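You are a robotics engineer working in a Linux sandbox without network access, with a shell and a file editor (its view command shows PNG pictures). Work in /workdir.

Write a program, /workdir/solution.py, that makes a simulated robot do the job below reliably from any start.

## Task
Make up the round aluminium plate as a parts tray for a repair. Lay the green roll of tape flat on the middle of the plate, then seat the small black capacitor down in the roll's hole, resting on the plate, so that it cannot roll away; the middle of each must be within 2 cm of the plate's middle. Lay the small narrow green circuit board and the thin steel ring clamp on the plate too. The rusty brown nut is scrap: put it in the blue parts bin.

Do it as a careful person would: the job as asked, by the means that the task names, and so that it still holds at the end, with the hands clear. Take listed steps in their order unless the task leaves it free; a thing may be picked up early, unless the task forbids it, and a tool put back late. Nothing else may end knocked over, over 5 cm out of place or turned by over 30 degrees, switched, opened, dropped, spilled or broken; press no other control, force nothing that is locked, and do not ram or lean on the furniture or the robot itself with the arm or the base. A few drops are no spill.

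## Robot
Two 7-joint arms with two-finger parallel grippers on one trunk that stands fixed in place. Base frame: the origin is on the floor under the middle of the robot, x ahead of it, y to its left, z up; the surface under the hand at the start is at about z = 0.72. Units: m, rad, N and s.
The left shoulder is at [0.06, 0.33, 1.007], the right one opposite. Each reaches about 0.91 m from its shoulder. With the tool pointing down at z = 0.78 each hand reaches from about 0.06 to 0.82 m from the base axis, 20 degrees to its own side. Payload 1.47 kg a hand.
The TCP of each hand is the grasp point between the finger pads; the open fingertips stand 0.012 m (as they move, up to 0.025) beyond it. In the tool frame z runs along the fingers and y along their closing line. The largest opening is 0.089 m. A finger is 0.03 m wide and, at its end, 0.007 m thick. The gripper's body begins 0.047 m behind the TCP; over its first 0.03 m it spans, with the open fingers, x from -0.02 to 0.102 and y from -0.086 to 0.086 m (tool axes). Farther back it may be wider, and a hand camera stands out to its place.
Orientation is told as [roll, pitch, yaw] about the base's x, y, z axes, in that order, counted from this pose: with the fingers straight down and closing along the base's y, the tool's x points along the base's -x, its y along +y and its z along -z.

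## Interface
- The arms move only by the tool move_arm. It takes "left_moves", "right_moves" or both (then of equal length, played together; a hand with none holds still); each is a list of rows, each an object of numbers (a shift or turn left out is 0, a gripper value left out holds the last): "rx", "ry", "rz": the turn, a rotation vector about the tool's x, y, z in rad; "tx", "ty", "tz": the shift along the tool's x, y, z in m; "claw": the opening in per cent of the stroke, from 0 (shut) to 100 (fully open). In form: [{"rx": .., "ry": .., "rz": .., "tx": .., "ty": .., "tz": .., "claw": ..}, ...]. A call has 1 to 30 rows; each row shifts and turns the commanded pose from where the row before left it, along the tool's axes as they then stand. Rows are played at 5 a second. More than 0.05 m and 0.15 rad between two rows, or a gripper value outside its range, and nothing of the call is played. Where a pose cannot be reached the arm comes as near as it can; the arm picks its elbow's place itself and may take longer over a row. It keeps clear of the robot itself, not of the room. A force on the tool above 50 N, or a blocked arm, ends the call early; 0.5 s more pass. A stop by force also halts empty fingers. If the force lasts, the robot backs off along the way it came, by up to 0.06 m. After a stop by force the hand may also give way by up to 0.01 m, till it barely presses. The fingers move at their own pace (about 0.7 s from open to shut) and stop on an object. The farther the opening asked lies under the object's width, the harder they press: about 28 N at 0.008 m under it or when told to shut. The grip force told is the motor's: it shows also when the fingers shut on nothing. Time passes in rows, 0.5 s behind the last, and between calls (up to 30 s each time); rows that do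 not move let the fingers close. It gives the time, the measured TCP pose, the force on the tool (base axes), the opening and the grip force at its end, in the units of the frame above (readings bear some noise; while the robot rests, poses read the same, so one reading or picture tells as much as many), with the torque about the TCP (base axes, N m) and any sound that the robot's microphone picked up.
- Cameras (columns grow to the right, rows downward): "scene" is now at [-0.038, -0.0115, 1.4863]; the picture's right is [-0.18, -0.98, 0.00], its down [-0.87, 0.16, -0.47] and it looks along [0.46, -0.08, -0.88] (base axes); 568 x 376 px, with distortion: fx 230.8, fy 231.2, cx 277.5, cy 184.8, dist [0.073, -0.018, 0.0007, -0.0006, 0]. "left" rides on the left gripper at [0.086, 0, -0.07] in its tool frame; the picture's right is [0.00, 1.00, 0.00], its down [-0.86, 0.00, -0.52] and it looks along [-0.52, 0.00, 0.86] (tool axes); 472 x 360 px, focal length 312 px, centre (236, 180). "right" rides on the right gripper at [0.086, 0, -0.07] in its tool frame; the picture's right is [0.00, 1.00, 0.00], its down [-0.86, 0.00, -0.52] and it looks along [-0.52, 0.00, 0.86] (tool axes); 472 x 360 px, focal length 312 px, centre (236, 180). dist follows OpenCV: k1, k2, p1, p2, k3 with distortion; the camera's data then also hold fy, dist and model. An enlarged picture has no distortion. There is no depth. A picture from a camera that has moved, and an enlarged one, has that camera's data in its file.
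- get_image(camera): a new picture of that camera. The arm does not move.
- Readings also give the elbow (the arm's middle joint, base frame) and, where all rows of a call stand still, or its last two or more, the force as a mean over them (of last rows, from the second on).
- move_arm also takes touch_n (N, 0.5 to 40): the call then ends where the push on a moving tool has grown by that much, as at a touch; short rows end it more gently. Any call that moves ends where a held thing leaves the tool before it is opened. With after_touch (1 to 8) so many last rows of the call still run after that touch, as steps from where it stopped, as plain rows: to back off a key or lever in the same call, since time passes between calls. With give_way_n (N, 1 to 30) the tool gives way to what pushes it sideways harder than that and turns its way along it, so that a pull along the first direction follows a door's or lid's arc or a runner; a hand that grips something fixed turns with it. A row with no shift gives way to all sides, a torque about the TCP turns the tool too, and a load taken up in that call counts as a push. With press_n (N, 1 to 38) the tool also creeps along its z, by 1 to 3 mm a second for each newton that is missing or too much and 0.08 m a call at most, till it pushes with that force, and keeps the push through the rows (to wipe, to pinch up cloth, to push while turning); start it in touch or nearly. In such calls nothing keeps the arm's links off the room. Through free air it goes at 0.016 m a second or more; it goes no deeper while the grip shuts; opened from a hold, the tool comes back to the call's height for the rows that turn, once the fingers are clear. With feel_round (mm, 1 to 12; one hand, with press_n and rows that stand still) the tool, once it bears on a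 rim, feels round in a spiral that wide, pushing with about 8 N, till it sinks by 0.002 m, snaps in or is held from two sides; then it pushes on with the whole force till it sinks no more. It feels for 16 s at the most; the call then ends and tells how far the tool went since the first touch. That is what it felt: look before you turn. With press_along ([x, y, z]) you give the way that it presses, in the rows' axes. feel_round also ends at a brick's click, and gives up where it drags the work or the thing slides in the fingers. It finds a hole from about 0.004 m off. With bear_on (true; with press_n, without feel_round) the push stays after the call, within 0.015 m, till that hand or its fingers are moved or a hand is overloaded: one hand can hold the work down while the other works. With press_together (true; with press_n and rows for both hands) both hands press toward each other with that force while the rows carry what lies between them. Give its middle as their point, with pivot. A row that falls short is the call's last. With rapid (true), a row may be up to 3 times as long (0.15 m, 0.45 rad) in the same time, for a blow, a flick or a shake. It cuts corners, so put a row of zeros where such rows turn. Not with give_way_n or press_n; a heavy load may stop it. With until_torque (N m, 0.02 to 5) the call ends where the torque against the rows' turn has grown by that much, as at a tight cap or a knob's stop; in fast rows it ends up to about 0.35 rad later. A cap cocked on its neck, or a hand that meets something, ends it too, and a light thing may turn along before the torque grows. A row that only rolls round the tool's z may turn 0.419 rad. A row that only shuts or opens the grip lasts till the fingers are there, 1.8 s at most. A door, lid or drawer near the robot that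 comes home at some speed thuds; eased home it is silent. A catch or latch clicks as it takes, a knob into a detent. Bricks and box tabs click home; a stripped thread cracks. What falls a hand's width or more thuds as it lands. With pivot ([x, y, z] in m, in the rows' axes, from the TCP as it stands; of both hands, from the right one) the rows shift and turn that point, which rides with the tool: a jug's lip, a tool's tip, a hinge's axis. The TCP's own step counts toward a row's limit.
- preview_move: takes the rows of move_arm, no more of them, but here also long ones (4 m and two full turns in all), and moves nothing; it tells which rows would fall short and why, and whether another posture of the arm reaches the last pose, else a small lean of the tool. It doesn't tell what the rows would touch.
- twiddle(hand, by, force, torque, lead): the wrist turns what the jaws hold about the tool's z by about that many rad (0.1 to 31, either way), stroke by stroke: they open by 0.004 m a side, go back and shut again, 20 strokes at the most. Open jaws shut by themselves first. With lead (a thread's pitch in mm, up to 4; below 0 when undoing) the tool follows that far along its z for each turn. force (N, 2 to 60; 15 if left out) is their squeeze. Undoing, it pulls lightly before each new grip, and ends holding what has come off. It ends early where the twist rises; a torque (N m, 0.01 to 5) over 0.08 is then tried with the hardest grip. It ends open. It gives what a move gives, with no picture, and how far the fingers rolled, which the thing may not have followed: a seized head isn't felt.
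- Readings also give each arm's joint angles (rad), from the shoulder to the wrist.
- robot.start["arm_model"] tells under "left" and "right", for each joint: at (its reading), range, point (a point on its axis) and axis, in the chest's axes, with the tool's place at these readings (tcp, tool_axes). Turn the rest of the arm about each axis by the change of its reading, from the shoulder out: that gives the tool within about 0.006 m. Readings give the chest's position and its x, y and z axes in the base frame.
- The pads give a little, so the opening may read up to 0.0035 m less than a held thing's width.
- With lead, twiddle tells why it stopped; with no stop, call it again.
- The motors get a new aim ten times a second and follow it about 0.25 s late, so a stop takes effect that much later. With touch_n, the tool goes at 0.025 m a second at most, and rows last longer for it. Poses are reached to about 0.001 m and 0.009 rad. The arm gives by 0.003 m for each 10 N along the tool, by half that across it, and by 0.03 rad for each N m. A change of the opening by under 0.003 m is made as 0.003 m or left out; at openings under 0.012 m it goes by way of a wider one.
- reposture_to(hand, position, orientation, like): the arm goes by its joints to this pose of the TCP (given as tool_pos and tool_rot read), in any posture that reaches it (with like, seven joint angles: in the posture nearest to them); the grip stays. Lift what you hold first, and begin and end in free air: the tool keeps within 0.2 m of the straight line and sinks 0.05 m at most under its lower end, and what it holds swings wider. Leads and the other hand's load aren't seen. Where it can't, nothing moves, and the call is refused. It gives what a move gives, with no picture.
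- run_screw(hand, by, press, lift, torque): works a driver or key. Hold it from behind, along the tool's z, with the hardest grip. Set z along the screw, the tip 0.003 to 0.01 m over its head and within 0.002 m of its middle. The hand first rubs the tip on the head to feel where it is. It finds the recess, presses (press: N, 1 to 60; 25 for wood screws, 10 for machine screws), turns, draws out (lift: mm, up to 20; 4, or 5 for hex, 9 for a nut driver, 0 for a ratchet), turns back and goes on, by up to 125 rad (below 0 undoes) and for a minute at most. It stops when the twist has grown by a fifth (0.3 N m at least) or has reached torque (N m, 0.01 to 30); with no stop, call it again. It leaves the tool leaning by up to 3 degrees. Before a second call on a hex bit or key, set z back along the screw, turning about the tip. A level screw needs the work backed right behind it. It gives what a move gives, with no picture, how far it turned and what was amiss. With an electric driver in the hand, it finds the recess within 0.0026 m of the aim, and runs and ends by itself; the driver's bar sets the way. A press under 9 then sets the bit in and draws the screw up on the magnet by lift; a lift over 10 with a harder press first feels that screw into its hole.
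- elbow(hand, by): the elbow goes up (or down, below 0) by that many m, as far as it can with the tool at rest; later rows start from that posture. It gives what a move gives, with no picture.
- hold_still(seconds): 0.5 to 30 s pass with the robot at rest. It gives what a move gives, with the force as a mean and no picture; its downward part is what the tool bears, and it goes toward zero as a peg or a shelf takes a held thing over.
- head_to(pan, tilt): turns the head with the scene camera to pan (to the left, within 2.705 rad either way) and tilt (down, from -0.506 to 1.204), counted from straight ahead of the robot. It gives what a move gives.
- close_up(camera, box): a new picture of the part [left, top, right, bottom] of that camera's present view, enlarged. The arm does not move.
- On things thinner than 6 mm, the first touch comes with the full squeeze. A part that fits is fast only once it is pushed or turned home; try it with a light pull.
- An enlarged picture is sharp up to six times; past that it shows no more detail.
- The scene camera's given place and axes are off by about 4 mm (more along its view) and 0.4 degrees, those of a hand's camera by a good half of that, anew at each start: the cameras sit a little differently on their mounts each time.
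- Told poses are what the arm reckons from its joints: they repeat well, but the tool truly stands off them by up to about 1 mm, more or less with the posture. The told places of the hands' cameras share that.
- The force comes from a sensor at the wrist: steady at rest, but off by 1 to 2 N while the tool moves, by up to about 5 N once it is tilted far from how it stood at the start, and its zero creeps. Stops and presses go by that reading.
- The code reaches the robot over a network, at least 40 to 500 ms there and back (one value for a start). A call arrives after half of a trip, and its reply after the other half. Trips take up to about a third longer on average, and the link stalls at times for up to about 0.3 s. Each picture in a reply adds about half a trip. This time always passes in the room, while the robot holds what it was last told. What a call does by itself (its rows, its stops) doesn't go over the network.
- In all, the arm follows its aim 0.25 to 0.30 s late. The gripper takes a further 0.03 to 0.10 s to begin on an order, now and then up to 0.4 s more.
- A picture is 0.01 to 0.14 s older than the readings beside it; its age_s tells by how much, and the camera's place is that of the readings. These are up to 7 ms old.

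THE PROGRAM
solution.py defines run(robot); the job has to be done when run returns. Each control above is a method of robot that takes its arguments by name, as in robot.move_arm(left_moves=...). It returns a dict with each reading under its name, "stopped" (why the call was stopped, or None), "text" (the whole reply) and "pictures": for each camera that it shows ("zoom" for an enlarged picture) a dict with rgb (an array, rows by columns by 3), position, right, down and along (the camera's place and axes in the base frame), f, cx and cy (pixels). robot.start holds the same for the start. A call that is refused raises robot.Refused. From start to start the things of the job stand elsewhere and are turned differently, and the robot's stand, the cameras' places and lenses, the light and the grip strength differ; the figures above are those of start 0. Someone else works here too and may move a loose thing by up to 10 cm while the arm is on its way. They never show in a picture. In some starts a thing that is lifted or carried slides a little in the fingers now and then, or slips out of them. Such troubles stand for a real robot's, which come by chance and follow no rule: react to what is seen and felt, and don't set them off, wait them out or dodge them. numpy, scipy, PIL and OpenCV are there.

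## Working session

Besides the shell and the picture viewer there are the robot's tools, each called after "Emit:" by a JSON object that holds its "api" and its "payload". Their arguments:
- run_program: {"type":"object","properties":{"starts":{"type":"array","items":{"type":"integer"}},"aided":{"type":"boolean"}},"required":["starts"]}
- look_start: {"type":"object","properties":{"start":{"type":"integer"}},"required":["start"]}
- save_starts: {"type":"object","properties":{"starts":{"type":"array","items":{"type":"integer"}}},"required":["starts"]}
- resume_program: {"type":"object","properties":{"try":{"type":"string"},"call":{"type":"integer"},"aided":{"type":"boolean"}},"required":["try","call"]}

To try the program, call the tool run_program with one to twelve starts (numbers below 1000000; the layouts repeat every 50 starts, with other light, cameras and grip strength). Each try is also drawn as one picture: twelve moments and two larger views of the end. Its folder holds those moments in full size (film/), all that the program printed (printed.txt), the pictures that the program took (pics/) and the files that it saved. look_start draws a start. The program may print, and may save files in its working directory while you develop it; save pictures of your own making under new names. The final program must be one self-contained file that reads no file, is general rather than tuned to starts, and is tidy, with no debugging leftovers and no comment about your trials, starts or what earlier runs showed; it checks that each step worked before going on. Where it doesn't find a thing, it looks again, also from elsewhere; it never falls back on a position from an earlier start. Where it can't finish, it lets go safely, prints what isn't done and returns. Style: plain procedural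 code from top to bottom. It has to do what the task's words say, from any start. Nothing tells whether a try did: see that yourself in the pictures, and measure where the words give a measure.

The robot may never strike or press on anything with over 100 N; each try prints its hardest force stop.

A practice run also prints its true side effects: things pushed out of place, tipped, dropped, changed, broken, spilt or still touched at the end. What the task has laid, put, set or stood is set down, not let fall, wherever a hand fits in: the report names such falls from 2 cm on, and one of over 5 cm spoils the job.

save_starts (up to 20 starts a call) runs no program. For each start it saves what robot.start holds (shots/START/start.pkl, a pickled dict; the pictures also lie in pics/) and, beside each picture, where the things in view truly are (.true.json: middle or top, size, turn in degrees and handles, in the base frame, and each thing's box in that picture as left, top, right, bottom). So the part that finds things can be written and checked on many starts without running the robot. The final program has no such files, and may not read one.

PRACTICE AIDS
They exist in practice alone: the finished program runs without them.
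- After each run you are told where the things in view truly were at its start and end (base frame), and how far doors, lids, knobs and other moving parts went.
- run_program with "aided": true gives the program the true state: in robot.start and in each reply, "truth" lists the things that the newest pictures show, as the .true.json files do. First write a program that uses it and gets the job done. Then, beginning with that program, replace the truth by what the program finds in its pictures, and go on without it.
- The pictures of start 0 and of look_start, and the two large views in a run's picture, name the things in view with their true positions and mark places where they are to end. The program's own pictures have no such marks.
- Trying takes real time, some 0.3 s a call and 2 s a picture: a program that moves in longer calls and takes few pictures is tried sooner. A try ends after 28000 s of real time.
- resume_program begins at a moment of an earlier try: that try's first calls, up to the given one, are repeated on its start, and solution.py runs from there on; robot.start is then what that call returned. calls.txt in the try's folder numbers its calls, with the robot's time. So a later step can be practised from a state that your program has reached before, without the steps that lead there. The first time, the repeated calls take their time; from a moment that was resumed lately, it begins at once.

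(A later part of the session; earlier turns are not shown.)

```bash
cd /workdir && sed -n 270,345p dev/job.py
```

```text
def approach(robot, name):
    """Bring open fingers just over a part that is seen to lie still; returns the grasp, or None."""
    grasp, doubted = None, None
    # A part may seem to lie differently from each side, so the later looks keep to the side they are on.
    for loyalty in (1, 1, 1, 4, 4, 4, 4, 4):
        if name not in state["things"] and not search(robot, name):
            return None
        hover = choose_grasp(name, grasp, loyalty)
        if hover is None:
            log('  no grasp', state['things'][name]['xy'])  #DBG
            state["vain"].append((name, state["things"][name]["xy"]))
            search(robot, name)
            return None
        hand, expected = hover["hand"], state["things"][name]["xy"]
        if not travel(robot, hand, hover["position"] + [0, 0, HOVER], hover["yaw"], hover["lean"]):
            state["failed"].append((expected, hover["yaw"]))
            continue
        if not update(name, [photo(robot, hand)], expected, 0.2):
            state["failed"].append((expected, hover["yaw"]))
            state["vain"].append((name, expected))
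            if not search(robot, name):
                return None
            continue
        grasp = choose_grasp(name, hover, loyalty)
        log('    hover', name, '%.2f' % state['things'][name]['score'], err(name), grasp and (grasp['hand'], 'yaw %.2f lean %.2f cost %.2f open %.3f w %.3f' % (grasp['yaw'], grasp['lean'], grasp['cost'], grasp['opening'], grasp['width'])))  #DBG
        if not grasp or grasp["hand"] != hand or apart(grasp["position"], hover["position"]) > 0.03 or abs(grasp["yaw"] - hover["yaw"]) > 0.35:
            continue
        part = state["things"][name]
        low = at(grasp["position"], part["floor"] + 0.027 + tip_depth(grasp["opening"], grasp["lean"]))
        if not move(robot, hand, low, grasp["yaw"], grasp["lean"], grasp["opening"]):
            continue
        # The close look can be fooled by reflections; a part seen twice in the same place from above lies still.
        shift = np.zeros(2) if doubted and apart(doubted["xy"], part["xy"]) < 0.002 else drift(robot, hand, part)
        if shift is not None:
            grasp["position"][:2] += shift / 2
            return dict(grasp, xy=part["xy"] + shift / 2)
        doubted = part
    return None


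def holds(hold):
    return opening_of(hold["hand"]) > hold["width"] - 0.0065


def hemmed_in(name):
    """Whether a small part reaches under the plate's rim, or lies by the plate where a pinch has just failed."""
    part, middle = state["things"][name], state["things"]["plate"]["xy"]
    out = apart(part["xy"], middle)
    under_rim = out > PLATE_RADIUS - 0.005 and overlap(middle, [name], PLATE_RADIUS - 0.002) > 0
    return name != "tape" and (under_rim or (out < PLATE_RADIUS + 0.045 and len(failures(part)) % 2 == 1))


def pull_clear(robot, hand, name):
    """Draw a part along under the tips of the shut fingers: to the open floor of the plate, or away from its rim."""
    part, middle = state["things"][name], state["things"]["plate"]["xy"]
    out = apart(part["xy"], middle)
    away = (part["xy"] - middle) / out
    radii = (max(out, TAPE_RADIUS + 0.013), 0.075) if out < PLATE_RADIUS - 0.005 else (max(out, PLATE_RADIUS + 0.018), 0.22)
    way = [middle + radius * away for radius in np.linspace(*radii, 12)]
    height = SHAPES[part["shape"]][2][0][0][:, 2].max() + tip_length(0.0)
    yaw = min(yaws_for(hand, way[0], np.arctan2(away[1], away[0]) + np.pi / 2, np.pi), key=lambda a: abs(a - tool_pose(hand)[1]))
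    rise(robot, hand, TABLE + 0.085)
    log('  !! pull clear', name, 'r %.3f -> %.3f' % (out, apart(way[-1], middle)))  #DBG
    if move(robot, hand, at(way[0], TABLE + 0.085), yaw, 0.0, 0.0):
        touch = feel_down(robot, hand, way[0], floor_at(way[0]) + height)
        log('    touch', touch and round(1000 * (touch - floor_at(way[0]) - height), 1))  #DBG
        if touch is not None:
            poses = [(at(xy, touch - 0.0012 + floor_at(xy) - floor_at(way[0])), yaw, 0.0) for xy in way]
            play(robot, hand, rows_through(hand, poses))
            log('    pulled', state['reading']['stopped'], tool_pose(hand)[0], poses[-1][0], state['reading'][hand + '_ft_force'])  #DBG
            state["things"][name] = dict(part, xy=part["xy"] + way[-1] - way[0], floor=floor_at(way[-1]))


def shift_plate(robot, name):
    """Push the plate a little way off a part that was dropped by its rim, and may lie under it or lean on it."""
    middle = state["things"]["plate"]["xy"]
```

```bash
cd /workdir && cat dev/vision.py
```

```text
# ---------------------------------------------------------------- taking pictures
CAMERA_PLACE = np.array([0.086, 0.0, -0.07])
CAMERA_VIEW = np.array([-0.517, 0.0, 0.856])
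# Edges of an open fingertip that its camera sees against the ground, in tool axes.
FINGER_EDGES = [((0.0142, 0.0531, -0.006), (0.0142, 0.0531, 0.010)), ((0.0142, 0.0521, 0.0119), (0.0142, 0.0481, 0.0119)),
                ((0.0102, 0.0455, 0.0119), (-0.0127, 0.0455, 0.0119)), ((-0.0157, 0.0455, 0.009), (-0.0157, 0.0455, -0.010))]


def project(picture, points):
    rays = np.asarray(points) - picture["position"]
    depth = np.maximum(rays @ picture["along"], 1e-3)
    return np.stack([picture["cx"] + picture["f"] * (rays @ picture["right"]) / depth,
                     picture["cy"] + picture["f"] * (rays @ picture["down"]) / depth], -1)


def pixels(image, uv):
    return cv2.remap(image, (uv - 0.5).astype(np.float32), None, cv2.INTER_LINEAR, borderMode=cv2.BORDER_REPLICATE)


def align_camera(hand, picture):
    """Find from the outline of the open fingers how far a hand camera sits off its told place."""
    position, yaw, lean, roll = tool_pose(hand)
    frame = axes(yaw, lean, roll)
    light = np.log(cv2.GaussianBlur(picture["rgb"].mean(2).astype(np.float32), (0, 0), 0.8) + 40)
    points, normals = [], []
    for side in (1, -1):
        for ends in FINGER_EDGES:
            edge = position + (np.linspace(*ends, 10) * [1, side, 1]) @ frame.T
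            du, dv = project(picture, edge[-1]) - project(picture, edge[0])
            points += list(edge)
            normals += [side * np.array([-dv, du]) / np.hypot(du, dv)] * len(edge)
    cube = np.stack(np.meshgrid(*[np.arange(-9, 10)] * 3), -1).reshape(-1, 3)
    shift = np.zeros(3)
    for step, gap in ((0.001, 2.5), (0.0002, 1.0)):
        shifts = shift + step * cube
        uv = project(picture, np.array(points) - (shifts @ frame.T)[:, None])
        scores = (pixels(light, uv + gap * np.array(normals)) - pixels(light, uv - gap * np.array(normals))).mean(1)
        shift = shifts[scores.argmax()]
    if scores.max() > state["mounts"][hand][0]:
        state["mounts"][hand] = (scores.max(), shift)


def prepare(camera, picture):
    """Add to a picture where it shows the room; a hand camera's place is corrected and its fingers left out."""
    picture = dict(picture, clear=np.ones(picture["rgb"].shape[:2], np.float32))
    if camera in SIDE:
        position, yaw, lean, roll = tool_pose(camera)
        frame = axes(yaw, lean, roll)
        picture["position"] = picture["position"] + frame @ state["mounts"][camera][1]
        half, tip = opening_of(camera) / 2, tip_length(opening_of(camera))
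        section = [(half, tip), (half + 0.01, tip), (half - 0.002, tip - 0.07), (half + 0.04, tip - 0.07)]
        for side in (1, -1):
            finger = np.array([(x, side * y, z) for x in (-0.0165, 0.0155) for y, z in section])
            corners = project(picture, position + finger @ frame.T)
            cv2.fillConvexPoly(picture["clear"], cv2.convexHull(corners.round().astype(np.int32)), 0)
    keep(camera, picture)  #DBG
    return picture


def photo(robot, camera):
    picture = spy(robot.get_image(camera=camera))["pictures"][camera]
    if camera in SIDE and opening_of(camera) > STROKE - 0.0005:
        align_camera(camera, picture)
    state["frames"][camera] = prepare(camera, picture)
    return state["frames"][camera]


def zoom(robot, camera, point, span):
    """An enlarged picture, about span metres wide, of a point in the camera's last whole view."""
    frame = state["frames"][camera]
    size = np.array(frame["rgb"].shape[1::-1], float)
    half = size / 2 * min(1.0, frame["f"] * span / np.linalg.norm(point - frame["position"]) / size[0])
    middle = np.clip(project(frame, point), half, size - half)
    reply = spy(robot.close_up(camera=camera, box=[int(v) for v in (*(middle - half), *(middle + half))]))
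    return prepare(camera, reply["pictures"]["zoom"])


# ---------------------------------------------------------------- finding things in pictures
PLATE_RADIUS, PLATE_RIM = 0.148, 0.017
BIN_SIZE = np.array([0.235, 0.15, 0.125])
TAPE_RADIUS, TAPE_HEIGHT = 0.031, 0.019
TURNS = np.linspace(0, 2 * np.pi, 48, endpoint=False)


def circle(radius, z, turns=TURNS):
    return np.c_[radius * np.cos(turns), radius * np.sin(turns), np.full(len(turns), z)]


def box(length, width, z):
    return np.array([[x * length / 2, y * width / 2, z] for x in (-1, 1) for y in (-1, 1)])


def lying(radius, length, turns=TURNS):
    """A cylinder or prism that lies on the ground along x."""
    y, z = radius * np.cos(turns), radius * np.sin(turns)
    return np.concatenate([np.c_[np.full(len(turns), x), y, z - z.min()] for x in (-length / 2, length / 2)])


# Each shape: its colour cue, its turn of symmetry (0 if round), and its outlines as
# (corner points, +1 if the cue lies inside the outline and -1 if outside).
SHAPES = {
    "tape": ("green", 0, [(np.r_[circle(0.0305, 0), circle(0.0305, TAPE_HEIGHT)], 1), (circle(0.0197, TAPE_HEIGHT), -1)]),
    "board": ("greenish", np.pi, [(box(0.085, 0.02, 0.0066), 1)]),
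    "flipped board": ("dark", np.pi, [(box(0.085, 0.02, 0.0016), 1)]),
    "capacitor": ("dark", np.pi, [(lying(0.008, 0.0215), 1)]),
    "nut": ("dark", np.pi / 3, [(np.r_[circle(0.012, 0, TURNS[::8]), circle(0.012, 0.012, TURNS[::8])], 1)]),
    "upright nut": ("dark", np.pi, [(lying(0.012, 0.012, TURNS[::8]), 1)]),
    "clamp": ("steel", 0, [(circle(0.0155, 0.002), 1), (circle(0.012, 0.002), -1)]),
    "plate": ("metal", 0, [(circle(PLATE_RADIUS, PLATE_RIM), 1)]),
    "bin": ("blue", np.pi, [(np.r_[box(*BIN_SIZE), box(0.2, 0.125, 0)], 1)]),
}
# The ranges in which the measures of each shape must lie.
LOOKS = {
    "tape": {"score": (0.3, 2), "bare": (0.25, 2)},
    "board": {"score": (0.42, 2), "bare": (0.3, 2), "warm": (-2, 0.03)},
    "flipped board": {"score": (0.6, 2), "bare": (0.55, 2), "warm": (0.14, 2)},
    "capacitor": {"score": (0.42, 2), "bare": (0.5, 2), "warm": (-0.15, 0.085), "green": (-1, 0.08)},
    "nut": {"score": (0.45, 2), "bare": (0.5, 2), "warm": (0.085, 0.5), "green": (-1, 0.08)},
    "upright nut": {"score": (0.45, 2), "bare": (0.5, 2), "warm": (0.085, 0.5), "green": (-1, 0.08)},
    "clamp": {"score": (0.27, 2), "bare": (0.45, 2)},
    "plate": {"score": (0.4, 2)},
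    "bin": {"score": (0.4, 2)},
}
# The height over the bench at which each thing shows best.
LEVELS = {"tape": 0.017, "board": 0.007, "capacitor": 0.007, "nut": 0.007, "clamp": 0.002, "plate": PLATE_RIM, "bin": 0.11}


def plan_view(picture, z, centre=None, half=0.55, pitch=None):
    """The picture laid out on the level z as a map (rows along x), with the colour cues of the things."""
    eye, (height, width) = picture["position"], picture["rgb"].shape[:2]
    corners = np.array([[0, 0], [width, 0], [0, height], [width, height], [width / 2, height / 2]])
    rays = (picture["along"] + np.outer(corners[:, 0] - picture["cx"], picture["right"]) / picture["f"]
            + np.outer(corners[:, 1] - picture["cy"], picture["down"]) / picture["f"])
    ground = eye[:2] + rays[:, :2] * ((z - eye[2]) / np.minimum(rays[:, 2], -0.2))[:, None]
    centre = ground[4] if centre is None else centre
    low = np.clip(ground.min(0), centre - half, centre - 0.03)
    high = np.clip(ground.max(0), centre + 0.03, centre + half)
    pixel = np.linalg.norm(at(centre, z) - eye) / picture["f"]
    pitch = pitch or float(np.clip(pixel, 0.0004, 0.001))
    xs, ys = np.meshgrid(np.arange(low[0], high[0], pitch), np.arange(low[1], high[1], pitch), indexing="ij")
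    uv = project(picture, np.stack([xs, ys, np.full_like(xs, z)], -1))
    seen = (uv > 1).all(-1) & (uv < [width - 1, height - 1]).all(-1) & (pixels(picture["clear"], uv) > 0.5)
    smooth = cv2.GaussianBlur(picture["rgb"].astype(np.float32), (0, 0), max(0.7, 0.5 * pitch / pixel))
    red, green, blue = cv2.split(np.log(pixels(smooth, uv) + 6))
    light, warm, pink = (red + green + blue) / 3, red - blue, (red + blue) / 2 - green
    pale = seen & (np.abs(warm + 0.08) < 0.2) & (np.abs(pink + 0.02) < 0.11)
    pale = pale if pale.sum() > 100 else np.ones_like(seen)
    bright = np.percentile(light[pale], 80)
    pale = pale & (light >= bright - 0.45)
    warm = warm - np.percentile(warm[pale], 20) - 0.02
    glare = np.maximum(green, blue) > np.log(256)
    bare = seen & (glare | (light > bright - 0.65) & (np.abs(warm - 0.01) < 0.11) & (np.abs(pink + 0.02) < 0.11))
    tint = pink - np.percentile(pink[pale], 20)
    cues = {"seen": seen, "bare": bare, "warm": warm,
            "dark": np.clip(bright - light - 0.25, 0, 0.7) / 0.7,
            "green": np.clip(-pink - 0.07, 0, 0.3) / 0.3,
            "greenish": np.clip(-tint - 0.015, 0, 0.12) / 0.12,
            "steel": np.clip(warm, -0.05, 0.2) / 0.2,
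            "blue": np.clip(blue - green - 0.2, 0, 0.2) / 0.2,
            "metal": np.maximum(np.clip(tint - 0.01, 0, 0.05) / 0.05, glare) * bare}
    if "tape" in state["things"]:
        # The tape's dark green must not merge with a dark part that lies against it or on it.
        x, y = state["things"]["tape"]["xy"]
        cues["dark"] *= 1 - cues["green"] * (np.hypot(xs - x, ys - y) < 2 * TAPE_RADIUS)
    return {"eye": eye, "z": z, "origin": low, "pitch": pitch, **{k: v.astype(np.float32) for k, v in cues.items()}}


def sample(view, cue, points):
    """A cue at points of the map, given as an array of shape (..., n, 2)."""
    cells = ((points - view["origin"]) / view["pitch"]).astype(np.float32).reshape(-1, points.shape[-2], 2)
    border = cv2.BORDER_CONSTANT if cue in ("seen", "bare") else cv2.BORDER_REPLICATE
    values = cv2.remap(view[cue], np.ascontiguousarray(cells[..., ::-1]), None, cv2.INTER_LINEAR, borderMode=border)
    return values.reshape(points.shape[:-1])


def on_map(view, points):
    """Where points in space appear on the map."""
    eye = view["eye"]
    return eye[:2] + (points[:, :2] - eye[:2]) * ((eye[2] - view["z"]) / (eye[2] - points[:, 2:]))


def outline(view, shape, xy, floor, yaw):
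    """Evenly spaced points of a shape's outlines on the map, and their normals away from the cue."""
    turn = np.array([[np.cos(yaw), np.sin(yaw), 0], [-np.sin(yaw), np.cos(yaw), 0], [0, 0, 1]])
    points, normals = [], []
    for corners, sense in SHAPES[shape][2]:
        flat = on_map(view, corners @ turn + at(xy, floor))
        hull = flat[cv2.convexHull((1000 * (flat - xy)).astype(np.float32), returnPoints=False)[:, 0]]
        sides = np.roll(hull, -1, 0) - hull
        lengths = np.linalg.norm(sides, axis=1)
        ends = np.cumsum(lengths)
        along = (np.arange(96) + 0.5) / 96 * ends[-1]
        side = np.searchsorted(ends, along)
        heading = sides[side] / lengths[side, None]
        points.append(hull[side] + heading * (along - ends[side] + lengths[side])[:, None])
        normals.append(sense * np.c_[heading[:, 1], -heading[:, 0]])
    return np.concatenate(points), np.concatenate(normals)


def grid(half, step):
    line = np.arange(-half, half + step / 2, step)
    return np.stack(np.meshgrid(line, line), -1).reshape(-1, 2)


def best_pose(view, shape, xy, floor, yaws, shifts, gaps):
    """The score, place and yaw at which the cue steps most sharply across the shape's outlines."""
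    cue, best = SHAPES[shape][0], (-np.inf, xy, 0.0)
    for yaw in yaws:
        points, normals = outline(view, shape, xy, floor, yaw)
        points = points + shifts[:, None]
        steps = sum(sample(view, cue, points - gap * normals) - sample(view, cue, points + gap * normals) for gap in gaps)
        seen = sample(view, "seen", points - gaps[-1] * normals) * sample(view, "seen", points + gaps[-1] * normals)
        scores = (steps * seen).mean(1) / len(gaps)
        if scores.max() > best[0]:
            best = (float(scores.max()), xy + shifts[scores.argmax()], yaw)
    return best


def floor_at(xy):
    """The height of what a thing at xy rests on: the bench, or the shallow dish of the plate."""
    plate = state["things"].get("plate")
    if plate is None or apart(xy, plate["xy"]) > PLATE_RADIUS:
        return TABLE
    return TABLE + float(np.interp(apart(xy, plate["xy"]), [0.09, 0.107, 0.132, PLATE_RADIUS], [0.002, 0.005, 0.012, PLATE_RIM]))


def fit(view, shape, xy, floor):
    """Fit a shape that stands on this floor near xy, from coarse to fine."""
    period = SHAPES[shape][1]
    gap, span = {"clamp": (0.0017, 0.009), "plate": (0.007, 0.035), "bin": (0.008, 0.05)}.get(shape, (0.0025, 0.009))
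    yaws = np.arange(0, period, 0.12) if period else [0.0]
    _, xy, yaw = best_pose(view, shape, xy, floor, yaws, grid(span, 0.6 * gap), (gap,))
    for step, turn in ((0.25 * gap, 0.04), (0.07 * gap, 0.012)):
        yaws = yaw + turn * np.arange(-2, 3) if period else [0.0]
        _, xy, yaw = best_pose(view, shape, xy, floor, yaws, grid(4 * step, step), (0.3 * gap, 0.7 * gap))
    score = best_pose(view, shape, xy, floor, [yaw], np.zeros((1, 2)), (0.8 * gap,))[0]
    return {"shape": shape, "xy": xy, "floor": floor, "yaw": yaw, "score": score, "view": view}


def peaks(view, name, cue, count):
    """The places where a patch of this cue, of the thing's size, stands out most from its surroundings."""
    pitch = {"plate": 0.006, "bin": 0.006, "clamp": 0.001}.get(name, 0.002)
    size = {"plate": 0.18, "bin": 0.18, "board": 0.056, "tape": 0.046}.get(name, 0.024)
    scale = view["pitch"] / pitch
    small = cv2.resize(view[cue] * view["seen"], None, fx=scale, fy=scale, interpolation=cv2.INTER_AREA)
    x, y = np.meshgrid(*[np.arange(-round(size / pitch), round(size / pitch) + 1) * pitch] * 2, indexing="ij")
    if name == "board":
        bars = [(np.abs(x * np.cos(a) + y * np.sin(a)), np.abs(y * np.cos(a) - x * np.sin(a))) for a in TURNS[:24:2]]
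        kernels = [((u < 0.042) & (v < 0.009), (u < 0.052) & (v < 0.02) & ((u > 0.045) | (v > 0.012))) for u, v in bars]
    else:
        r = np.hypot(x, y)
        inner, outer = {"tape": (0.02, 0.031), "clamp": (0.012, 0.0155), "plate": (0.09, 0.145), "bin": (0, 0.11)}.get(name, (0, 0.009))
        hole = r < (0.85 * inner if name in ("tape", "clamp") else 0)
        kernels = [((r >= inner) & (r < outer), hole | ((r > 1.15 * outer) & (r < size)))]
    response = np.max([cv2.filter2D(small, -1, (a / a.sum() - b / b.sum()).astype(np.float32), borderType=cv2.BORDER_REPLICATE)
                       for a, b in kernels], 0)
    found = []
    while len(found) < count and response.max() > 0.15:
        row, column = np.unravel_index(response.argmax(), response.shape)
        found.append(view["origin"] + (np.array([row, column]) + 0.5) * pitch - view["pitch"] / 2)
        cv2.circle(response, (int(column), int(row)), int(size / pitch * 0.8), 0, -1)
    return found


def recognise(view, shape, xy):
    """Fit a shape at xy, and measure its colour and how much bare ground lies round it."""
    thing = fit(view, shape, xy, TABLE if shape in ("plate", "bin") else floor_at(xy))
    tape = state["things"].get("tape")
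    if tape and shape not in ("plate", "bin", "tape") and apart(thing["xy"], tape["xy"]) < TAPE_RADIUS + 0.006:
        # There is no room for it beside the tape, so it lies on top, and nearer to the camera than it seemed.
        nearer = (view["eye"][:2] - thing["xy"]) * TAPE_HEIGHT / (view["eye"][2] - TABLE)
        thing = fit(view, shape, thing["xy"] + nearer, tape["floor"] + TAPE_HEIGHT)
    rim, outward = (a[:96] for a in outline(view, shape, thing["xy"], thing["floor"], thing["yaw"]))
    around = rim + 0.008 * outward
    thing["bare"] = float(sample(view, "bare", around).sum() / max(sample(view, "seen", around).sum(), 48))
    thing["warm"] = float(np.median(sample(view, "warm", rim - 0.0018 * outward)))
    thing["green"] = float(np.median(sample(view, "green", rim - 0.0025 * outward)))
    if shape == "clamp":
        lug = sum(sample(view, "steel", on_map(view, circle(r, 0.004) + at(thing["xy"], thing["floor"]))) for r in (0.0175, 0.02))
        thing["yaw"] = TURNS[np.argmax(lug + np.roll(lug, 1) + np.roll(lug, -1))]
    return thing


def find_in(picture, name, centre=None, half=0.55):
    """All places in a picture that look like the thing, whichever way up it lies."""
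    large = name in ("plate", "bin")
    view = plan_view(picture, TABLE + LEVELS[name], centre, half, 0.0015 if large else None)
    found = [recognise(view, shape, xy) for shape in SHAPES if shape.endswith(name)
             for xy in peaks(view, name, SHAPES[shape][0], 2 if large else 8)]
    note(name, picture, found)  #DBG
    return [f for f in found if all(low < f[measure] < high for measure, (low, high) in LOOKS[f["shape"]].items())]
```

```bash
cd /workdir && cat dev/faults.py dev/debug.py odd.py; ls
```

```text
# ---- fault injection (development only)
FAULT={'name':None,'n':0}
def drop(robot,hold,xy,level=None,yaw=None):
    yaw=tool_pose(hold['hand'])[1] if yaw is None else yaw
    _carry(robot,hold,xy,yaw,level)
    if level is None: _lower(robot,hold,xy,floor_at(xy))
    set_fingers(robot,hold['hand'],hold['width']+0.008); robot.hold_still(seconds=0.5); None
    log('  ## dropped',hold['name'],xy); FAULT['n']+=1
_carry,_lower,_choose_place,_inspect_plate,_survey,_find_in,_inspect_bin=carry,lower,choose_place,inspect_plate,survey,find_in,inspect_bin
def carry(robot,hold,xy,yaw,level=None):
    f=FAULT['name']; name=hold['name']; mid=state['things']['plate']['xy']
    if f.startswith('rand') and name not in FAULT.setdefault('had',set()) and not (name=='nut' and hold['hand']=='left'):
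        FAULT['had'].add(name); rng=FAULT.setdefault('rng',np.random.default_rng(int(f[4:])))
        here=tool_pose(hold['hand'])[0][:2]; yaw0=tool_pose(hold['hand'])[1]
        shares=[u for u in np.linspace(0,1,101) if 0.02<apart(here+u*(xy-here),mid)<0.175]
        if shares:
            u=rng.choice(shares); log('  ## r',round(apart(here+u*(xy-here),mid),3))
            drop(robot,hold,here+u*(xy-here),level or hold['level'],yaw0+u*(yaw-yaw0))
            state['reading'][hold['hand']+'_gripper_width']=0.0
            return False
    if FAULT['n']==0:
        here=tool_pose(hold['hand'])[0][:2]; back=(here-mid)/apart(here,mid)
        spot=None
        if name=='capacitor' and f=='capside': spot=(xy+0.041*unit(yaw),TABLE+.006)
        if name=='capacitor' and f=='capend': spot=(xy+0.05*unit(yaw+np.pi/2),TABLE+.016)
        if name=='capacitor' and f=='capontape': spot=(xy+0.025*unit(yaw),hold['level'])
        if name=='capacitor' and f=='caprim': spot=(mid+0.135*back,hold['level'])
        if name=='nut' and hold['hand']=='right' and f=='nutplate': spot=(mid+0.047*back,hold['level'])
        if name=='nut' and level and f=='nuthigh':
            b=state['things']['bin']['xy']; spot=(b+0.19*(here-b)/apart(here,b),level)
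        if name=='nut' and level and f.startswith('nutwall'):
            B=state['things']['bin']; P=np.c_[unit(B['yaw']),unit(B['yaw']+np.pi/2)]; gap=float(f[7:])/1000
            pts=[p for p in np.linspace(here,B['xy'],300) if (np.abs((p-B['xy'])@P)-BIN_SIZE[:2]/2).max()>gap]
            spot=(pts[-1],level)
        if name=='board' and f=='boardtape': spot=(mid+0.02*unit(yaw+np.pi/2),hold['level'])
        if name=='board' and f=='boardrim': spot=(mid+0.145*back,hold['level'])
        if name=='clamp' and f=='clamptape': spot=(mid+0.02*back,hold['level'])
        if name=='clamp' and f=='clamprim': spot=(mid+0.14*back,hold['level'])
        if name=='clamp' and f=='clampboard': spot=(state['things']['board']['xy']+.004,hold['level'])
        if name=='tape' and f=='taperim': spot=(mid+0.14*back,hold['level'])
        if spot:
            if spot[1]<hold['level']: _carry(robot,hold,spot[0],yaw)
            drop(robot,hold,spot[0],spot[1],yaw); 
            state['reading'][hold['hand']+'_gripper_width']=0.0
            return False
    return _carry(robot,hold,xy,yaw,level)
def choose_place(hold):
    r=_choose_place(hold)
    if FAULT['name'] in('offtape','offtape2') and hold['name']=='tape' and FAULT['n']==0:
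        return r[0]+(np.array([0.02,0.02]) if FAULT['name']=='offtape' else np.array([-0.03,0.085])),r[1]
    return r
def inspect_plate(robot):
    _inspect_plate(robot)
    if FAULT['name'] in('offtape','offtape2') and FAULT['n']==0 and 'tape' in state['things'] and apart(state['things']['tape']['xy'],state['things']['plate']['xy'])<.11:
        state['done'].add('tape'); FAULT['n']=1
    if FAULT['name']=='moved' and FAULT['n']<2:
        FAULT['n']+=1; state['things']['plate']=dict(state['things']['plate'],xy=state['things']['plate']['xy']+[0.05,0.06])
        if 'tape' in state['done']: state['things']['tape']['xy']=state['things']['tape']['xy']+[.05,.06]
def inspect_bin(robot):
    _inspect_bin(robot)
    if FAULT['name']=='moved' and not FAULT.get('bin'):
        FAULT['bin']=1; state['things']['bin']=dict(state['things']['bin'],xy=state['things']['bin']['xy']+[0.06,-0.05])
def survey(robot,names):
    _survey(robot,names)
    if FAULT['name']=='blindhead':
        for n in names: state['things'].pop(n,None)
def find_in(picture,name,centre=None,half=0.55):
    if FAULT['name']=='giveup' and name in('clamp','capacitor'): return []
    return _find_in(picture,name,centre,half)
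_run2=run
def run(robot):
    key=min(FAULTS,key=lambda k:np.linalg.norm(np.subtract(k,list(robot.start['left_tool_pos'])+list(robot.start['right_tool_pos']))))
    FAULT.update(name=FAULTS[key],n=0); log('FAULT',FAULT['name'])
    _run2(robot)


import pickle, traceback
LOG=[]; DATA=[]; TRUE={}; NOTES=[]
NAMES={'tape':'insulating tape','capacitor':'small black capacitor','board':'green circuit board','clamp':'steel neck clamp','nut':'rusty nut','plate':'aluminium plate','bin':'salvage bin'}
def log(*a): LOG.append(' '.join(map(str,a)).replace('np.float64','').replace('array',''))
def spy(r):
    for t in r.get('truth') or []:
        for k,n in NAMES.items():
            if t['name']==n:
                old=TRUE.get(k); TRUE[k]=t
                if old and apart(old['centre'],t['centre'])>0.004 and k not in state.get('touched',()): log('    (truth: %s moved %s -> %s tilt %s)'%(k,old['centre'],t['centre'],t['tilt']))
                if k!=state.get('hold',{}).get('name'): state.setdefault('touched',set()).discard(k)
    if 'hold' in state: state.setdefault('touched',set()).add(state['hold']['name'])
    return r
def keep(camera,pic): DATA.append(dict(camera=camera,at=len(LOG),pic={k:(v.astype(np.uint8) if k=='clear' else v) for k,v in pic.items()},truth=dict(TRUE),plate=state['things'].get('plate',{}).get('xy'),found=[]))
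def note(name,pic,found):
    for d in DATA[::-1]:
        if d['pic']['rgb'] is pic['rgb']: d['found'].append((name,[{k:v for k,v in f.items() if k!='view'} for f in found])); break
def err(name):
    if name not in TRUE: return ''
    t=state['things'][name]; e=t['xy']-TRUE[name]['centre'][:2]
    if name=='clamp': e=e+0.0033*unit(t['yaw'])
    return 'e%.1f'%(1000*np.linalg.norm(e))
_run=run
def run(robot):
    try: _run(robot)
    except Exception: log(traceback.format_exc()); print(traceback.format_exc())
    log('END',sorted(state['done']),'t=%.0f'%state['reading']['time_s'],{h:(round(float(m[0]),2),(m[1]*1000).round(1)) for h,m in state['mounts'].items()})
    pickle.dump(DATA,open('data.pkl','wb')); open('log.txt','w').write('\n'.join(LOG)+'\n')
import sys,glob,re
for run in sorted(glob.glob('/workdir/runs/'+sys.argv[1]+'*')):
    try: L=open(run+'/log.txt').read().splitlines()
    except FileNotFoundError: print(run,'no log'); continue
    print('==',run.split('/')[-1],L[-1][:60], 'tries',sum(' try ' in l for l in L))
    for i,l in enumerate(L):
        e=[float(x) for x in re.findall(r"\be(\d+\.\d)",l)]
        m=re.search(r'touch (\S+) mm',l); mv=re.search(r'moved (\S+) mm',l); c=re.search(r'cost (\S+)',l)
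        bad=('!!' in l or 'MOVE' in l or 'FEEL' in l or 'search' in l or 'not seen' in l or 'refused' in l or 'no grasp' in l or 'Error' in l or 'File' in l
             or (e and max(e)>(25 if l.startswith('survey') else 4.5)) or (m and (m[1]=='None' or abs(float(m[1]))>2)) or (mv and float(mv[1])>2) or (c and float(c[1])>2.5)
             or re.search(r'try [3-9]',l) or re.search(r'^(tape|cap|board|clamp).* try 2',l))
        if bad: print('  ',l.strip()[:260])
build.py
dev
lay.py
mont.py
odd.py
old
pics
runs
shots
show_starts.py
solution.py
start0
v
```

```bash
cd /workdir && grep -h "MOVE" runs/*/log.txt | sed -E 's/\[[^]]*\]//g; s/-?[0-9]+\.?[0-9]*(e-?[0-9]+)?/N/g' | sort | uniq -c | sort -rn | head -20; echo; grep -c "MOVE" runs/*/log.txt | grep -v ":0"; echo; grep -h FORCE runs/*/log.txt | cut -c1-300 | head
```

```text
     41    MOVE left  N N got  N N None 
     25    MOVE right  N N got  N N None 
     21    MOVE left  N N got  N N stopped in row N (left hand): the held thing left the tool; the commanded pose is now the measured one 
     12    MOVE right  N N got  N N stopped in row N (right hand): the held thing left the tool; the commanded pose is now the measured one 
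      3    MOVE left  N N got  N N stopped in row N (left hand): the force on the tool passed its limit at N N (the readings are from after the stop); the commanded pose is now the measured one 
      2    MOVE right  N N got  N N stopped in row N (right hand): the force on the tool passed its limit at N N (the readings are from after the stop); the commanded pose is now the measured one 

runs/008_start10/log.txt:1
runs/010_start15/log.txt:1
runs/010_start31/log.txt:1
runs/011_start74/log.txt:1
runs/011_start75/log.txt:1
runs/012_start21/log.txt:1
runs/012_start22/log.txt:1
runs/013_start23/log.txt:1
runs/013_start24/log.txt:36
runs/013_start27/log.txt:1
runs/014_start21/log.txt:1
runs/014_start29/log.txt:8
runs/014_start30/log.txt:1
runs/014_start7/log.txt:3
runs/022_start50/log.txt:1
runs/022_start51/log.txt:1
runs/022_start52/log.txt:1
runs/022_start56/log.txt:2
runs/022_start59/log.txt:3
runs/022_start61/log.txt:1
runs/023_start11/log.txt:3
runs/023_start17/log.txt:2
runs/023_start26/log.txt:1
runs/024_start11/log.txt:2
runs/024_start26/log.txt:1
runs/025_start15/log.txt:26
runs/025_start20/log.txt:1
runs/025_start7/log.txt:1

   !! FORCE {'rx': 1.5623672594742095e-06, 'ry': -0.0003333333131598278, 'rz': -0.0008521993685693631, 'tx': -0.0003058982372447843, 'ty': 4.724102817310505e-05, 'tz': 0.01911609310277351, 'claw': 100.0} 4 stopped in row 4 (right hand): the force on the tool passed its limit at 66 N (the readings ar
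   !! FORCE {'rx': 0.005000633046057142, 'ry': 0.00033246926111078605, 'rz': 0.0003461824349589617, 'tx': 0.00018687122416598644, 'ty': -0.00019734883365699922, 'tz': 0.018832245919642873, 'claw': 100.0} 4 stopped in row 4 (right hand): the force on the tool passed its limit at 51 N (the readings ar
```

```bash
cd /workdir && grep "MOVE" runs/*/log.txt | grep -v "held thing" | grep -v "013_start24\|025_start15" | cut -c1-260; echo; grep -n "MOVE\|FORCE\|shift\|try" runs/025_start15/log.txt | cut -c1-220 | head -50
```

```text
runs/008_start10/log.txt:   MOVE left [ 0.411 -0.12   0.868] 2.42 0.0 got [ 0.4119 -0.1201  0.8379] 2.42 0.0 None [3.063, -1.274, -1.621, 1.686, -1.281, 1.491, 0.862]
runs/014_start29/log.txt:   MOVE left [0.576 0.088 0.772] -0.06 -0.0 got [0.5754 0.088  0.7666] -0.06 -0.005 None [0.59, 0.606, -0.166, 1.822, 0.143, 0.721, -2.859]
runs/014_start29/log.txt:   MOVE left [0.416 0.091 0.779] -0.14 0.0 got [0.431  0.0942 0.7865] -0.12 -0.032 None [0.489, 0.208, 0.079, 2.386, -0.054, 0.518, -2.651]
runs/014_start29/log.txt:   MOVE left [0.415 0.091 0.779] -0.12 -0.03 got [0.4287 0.0947 0.7867] -0.09 -0.047 None [0.496, 0.195, 0.073, 2.409, -0.061, 0.494, -2.613]
runs/014_start29/log.txt:   MOVE left [0.412 0.091 0.779] -0.09 -0.05 got [0.4308 0.0942 0.7889] -0.08 -0.054 stopped in row 1 (left hand): the force on the tool passed its limit at 68 N (the readings are from after the stop); the commanded pose is now the mea
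runs/014_start29/log.txt:   MOVE left [0.411 0.091 0.779] -0.08 -0.05 got [0.4284 0.0954 0.7876] -0.05 -0.08 None [0.499, 0.182, 0.07, 2.436, -0.099, 0.452, -2.538]
runs/014_start29/log.txt:   MOVE left [0.41  0.092 0.779] -0.05 -0.08 got [0.4295 0.0964 0.7899] -0.02 -0.103 stopped in row 1 (left hand): the force on the tool passed its limit at 59 N (the readings are from after the stop); the commanded pose is now the mea
runs/014_start29/log.txt:   MOVE left [0.407 0.092 0.779] -0.02 -0.1 got [0.4264 0.0968 0.7889] 0.02 -0.138 None [0.531, 0.157, 0.044, 2.484, -0.194, 0.387, -2.374]
runs/014_start29/log.txt:   MOVE left [0.405 0.092 0.779] 0.02 -0.14 got [0.4283 0.0968 0.7913] 0.05 -0.152 stopped in row 1 (left hand): the force on the tool passed its limit at 60 N (the readings are from after the stop); the commanded pose is now the measu

6:tape try 1 t=34
16:capacitor try 1 t=65
31:board try 1 t=106
41:clamp try 1 t=136
51:nut try 1 t=163
58:nut try 2 t=187
72:nut try 3 t=232
77:nut try 4 t=255
83:nut try 5 t=293
86:nut try 6 t=295
90:nut try 7 t=301
109:nut try 8 t=469
110:  !! shift plate nut right [ 0.410193   -0.18627767] -3.14007210239882
111:   !! FORCE {'rx': 1.5623672594742095e-06, 'ry': -0.0003333333131598278, 'rz': -0.0008521993685693631, 'tx': -0.0003058982372447843, 'ty': 4.724102817310505e-05, 'tz': 0.01911609310277351, 'claw': 100.0} 4 stopped in
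112:   MOVE right [ 0.41  -0.186  0.805] -3.14 0.0 got [ 0.4217 -0.1828  0.839 ] -3.14 0.03 stopped in row 4 (right hand): the force on the tool passed its limit at 66 N (the readings are from after the stop); the comman
113:   !! FORCE {'rx': 0.005000633046057142, 'ry': 0.00033246926111078605, 'rz': 0.0003461824349589617, 'tx': 0.00018687122416598644, 'ty': -0.00019734883365699922, 'tz': 0.018832245919642873, 'claw': 100.0} 4 stopped in
114:   MOVE right [ 0.41  -0.186  0.805] -3.14 0.0 got [ 0.4222 -0.187   0.8382] -3.15 0.042 stopped in row 4 (right hand): the force on the tool passed its limit at 51 N (the readings are from after the stop); the comma
120:nut try 9 t=505
121:   MOVE right [ 0.322 -0.173  0.838] -1.55 0.0 got [ 0.3315 -0.1686  0.8506] -1.55 0.0 None [0.147, -0.391, 0.429, 2.773, 0.215, 0.702, -1.204]
122:   MOVE right [ 0.332 -0.169  0.92 ] -1.55 0.0 got [ 0.3256 -0.1723  0.907 ] -1.55 0.003 None [0.155, -0.485, 0.353, 2.646, 0.218, 1.002, -1.246]
123:   MOVE right [ 0.322 -0.173  0.838] -1.55 0.0 got [ 0.3311 -0.1698  0.8507] -1.55 0.007 None [0.14, -0.403, 0.436, 2.784, 0.232, 0.693, -1.22]
124:   MOVE right [ 0.331 -0.17   0.92 ] -1.55 0.01 got [ 0.3264 -0.1727  0.9074] -1.55 0.009 None [0.143, -0.487, 0.36, 2.646, 0.227, 1.002, -1.257]
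125:   MOVE right [ 0.322 -0.173  0.838] -1.55 0.0 got [ 0.3308 -0.1687  0.851 ] -1.55 0.005 None [0.127, -0.401, 0.45, 2.779, 0.237, 0.702, -1.22]
126:   MOVE right [ 0.331 -0.169  0.92 ] -1.55 0.01 got [ 0.3255 -0.1721  0.9076] -1.55 0.0 None [0.131, -0.487, 0.377, 2.641, 0.227, 1.011, -1.251]
127:   MOVE right [ 0.322 -0.173  0.838] -1.55 0.0 got [ 0.3309 -0.1698  0.8509] -1.55 0.002 None [0.117, -0.4, 0.456, 2.775, 0.239, 0.707, -1.223]
128:   MOVE right [ 0.331 -0.17   0.92 ] -1.55 0.0 got [ 0.3258 -0.1734  0.9072] -1.55 -0.002 None [0.126, -0.494, 0.384, 2.648, 0.229, 1.004, -1.255]
129:   MOVE right [ 0.322 -0.173  0.838] -1.55 0.0 got [ 0.3306 -0.1689  0.8509] -1.55 0.005 None [0.112, -0.4, 0.464, 2.773, 0.248, 0.709, -1.229]
130:   MOVE right [ 0.331 -0.169  0.92 ] -1.55 0.01 got [ 0.3252 -0.172   0.9073] -1.55 0.002 None [0.12, -0.497, 0.391, 2.648, 0.237, 1.004, -1.257]
131:   MOVE right [ 0.322 -0.173  0.838] -1.55 0.0 got [ 0.3304 -0.1691  0.8507] -1.55 0.005 None [0.103, -0.407, 0.476, 2.779, 0.257, 0.703, -1.232]
132:   MOVE right [ 0.33  -0.169  0.92 ] -1.55 0.01 got [ 0.3255 -0.173   0.9071] -1.55 0.007 None [0.108, -0.496, 0.394, 2.646, 0.246, 1.007, -1.271]
133:   MOVE right [ 0.322 -0.173  0.838] -1.55 0.0 got [ 0.3303 -0.1698  0.8507] -1.56 -0.002 None [0.094, -0.408, 0.487, 2.779, 0.251, 0.705, -1.227]
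134:   MOVE right [ 0.33 -0.17  0.92] -1.56 -0.0 got [ 0.3247 -0.1731  0.908 ] -1.55 -0.005 None [0.101, -0.501, 0.408, 2.646, 0.241, 1.012, -1.26]
135:   MOVE right [ 0.322 -0.173  0.838] -1.55 0.0 got [ 0.3314 -0.1692  0.8503] -1.56 0.004 None [0.091, -0.405, 0.487, 2.777, 0.258, 0.702, -1.234]
136:   MOVE right [ 0.331 -0.169  0.92 ] -1.56 0.0 got [ 0.3257 -0.1724  0.907 ] -1.55 0.0 None [0.07, -0.503, 0.436, 2.644, 0.26, 1.011, -1.278]
137:   MOVE right [ 0.322 -0.173  0.838] -1.55 0.0 got [ 0.3299 -0.1693  0.8504] -1.55 0.002 None [0.086, -0.412, 0.496, 2.779, 0.264, 0.709, -1.243]
138:   MOVE right [ 0.33  -0.169  0.92 ] -1.55 0.0 got [ 0.3247 -0.1728  0.9071] -1.55 -0.005 None [0.061, -0.508, 0.447, 2.644, 0.264, 1.016, -1.285]
139:   MOVE right [ 0.322 -0.173  0.838] -1.55 0.0 got [ 0.3304 -0.1689  0.8511] -1.55 0.007 None [0.066, -0.408, 0.511, 2.772, 0.281, 0.717, -1.258]
140:   MOVE right [ 0.33  -0.169  0.92 ] -1.55 0.01 got [ 0.3248 -0.1721  0.907 ] -1.55 0.009 None [0.075, -0.506, 0.429, 2.648, 0.269, 1.011, -1.288]
141:   MOVE right [ 0.322 -0.173  0.838] -1.55 0.0 got [ 0.3312 -0.1689  0.8502] -1.56 0.002 None [0.058, -0.414, 0.525, 2.777, 0.281, 0.705, -1.243]
142:   MOVE right [ 0.331 -0.169  0.92 ] -1.56 0.0 got [ 0.3256 -0.1724  0.9083] -1.56 0.0 None [0.065, -0.504, 0.44, 2.641, 0.264, 1.016, -1.276]
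143:   MOVE right [ 0.322 -0.173  0.838] -1.55 0.0 got [ 0.3305 -0.1697  0.8508] -1.55 0.007 None [0.054, -0.419, 0.527, 2.779, 0.293, 0.709, -1.269]
144:   MOVE right [ 0.33 -0.17  0.92] -1.55 0.01 got [ 0.3253 -0.1727  0.9077] -1.55 0.005 None [0.059, -0.508, 0.442, 2.644, 0.272, 1.016, -1.297]
```

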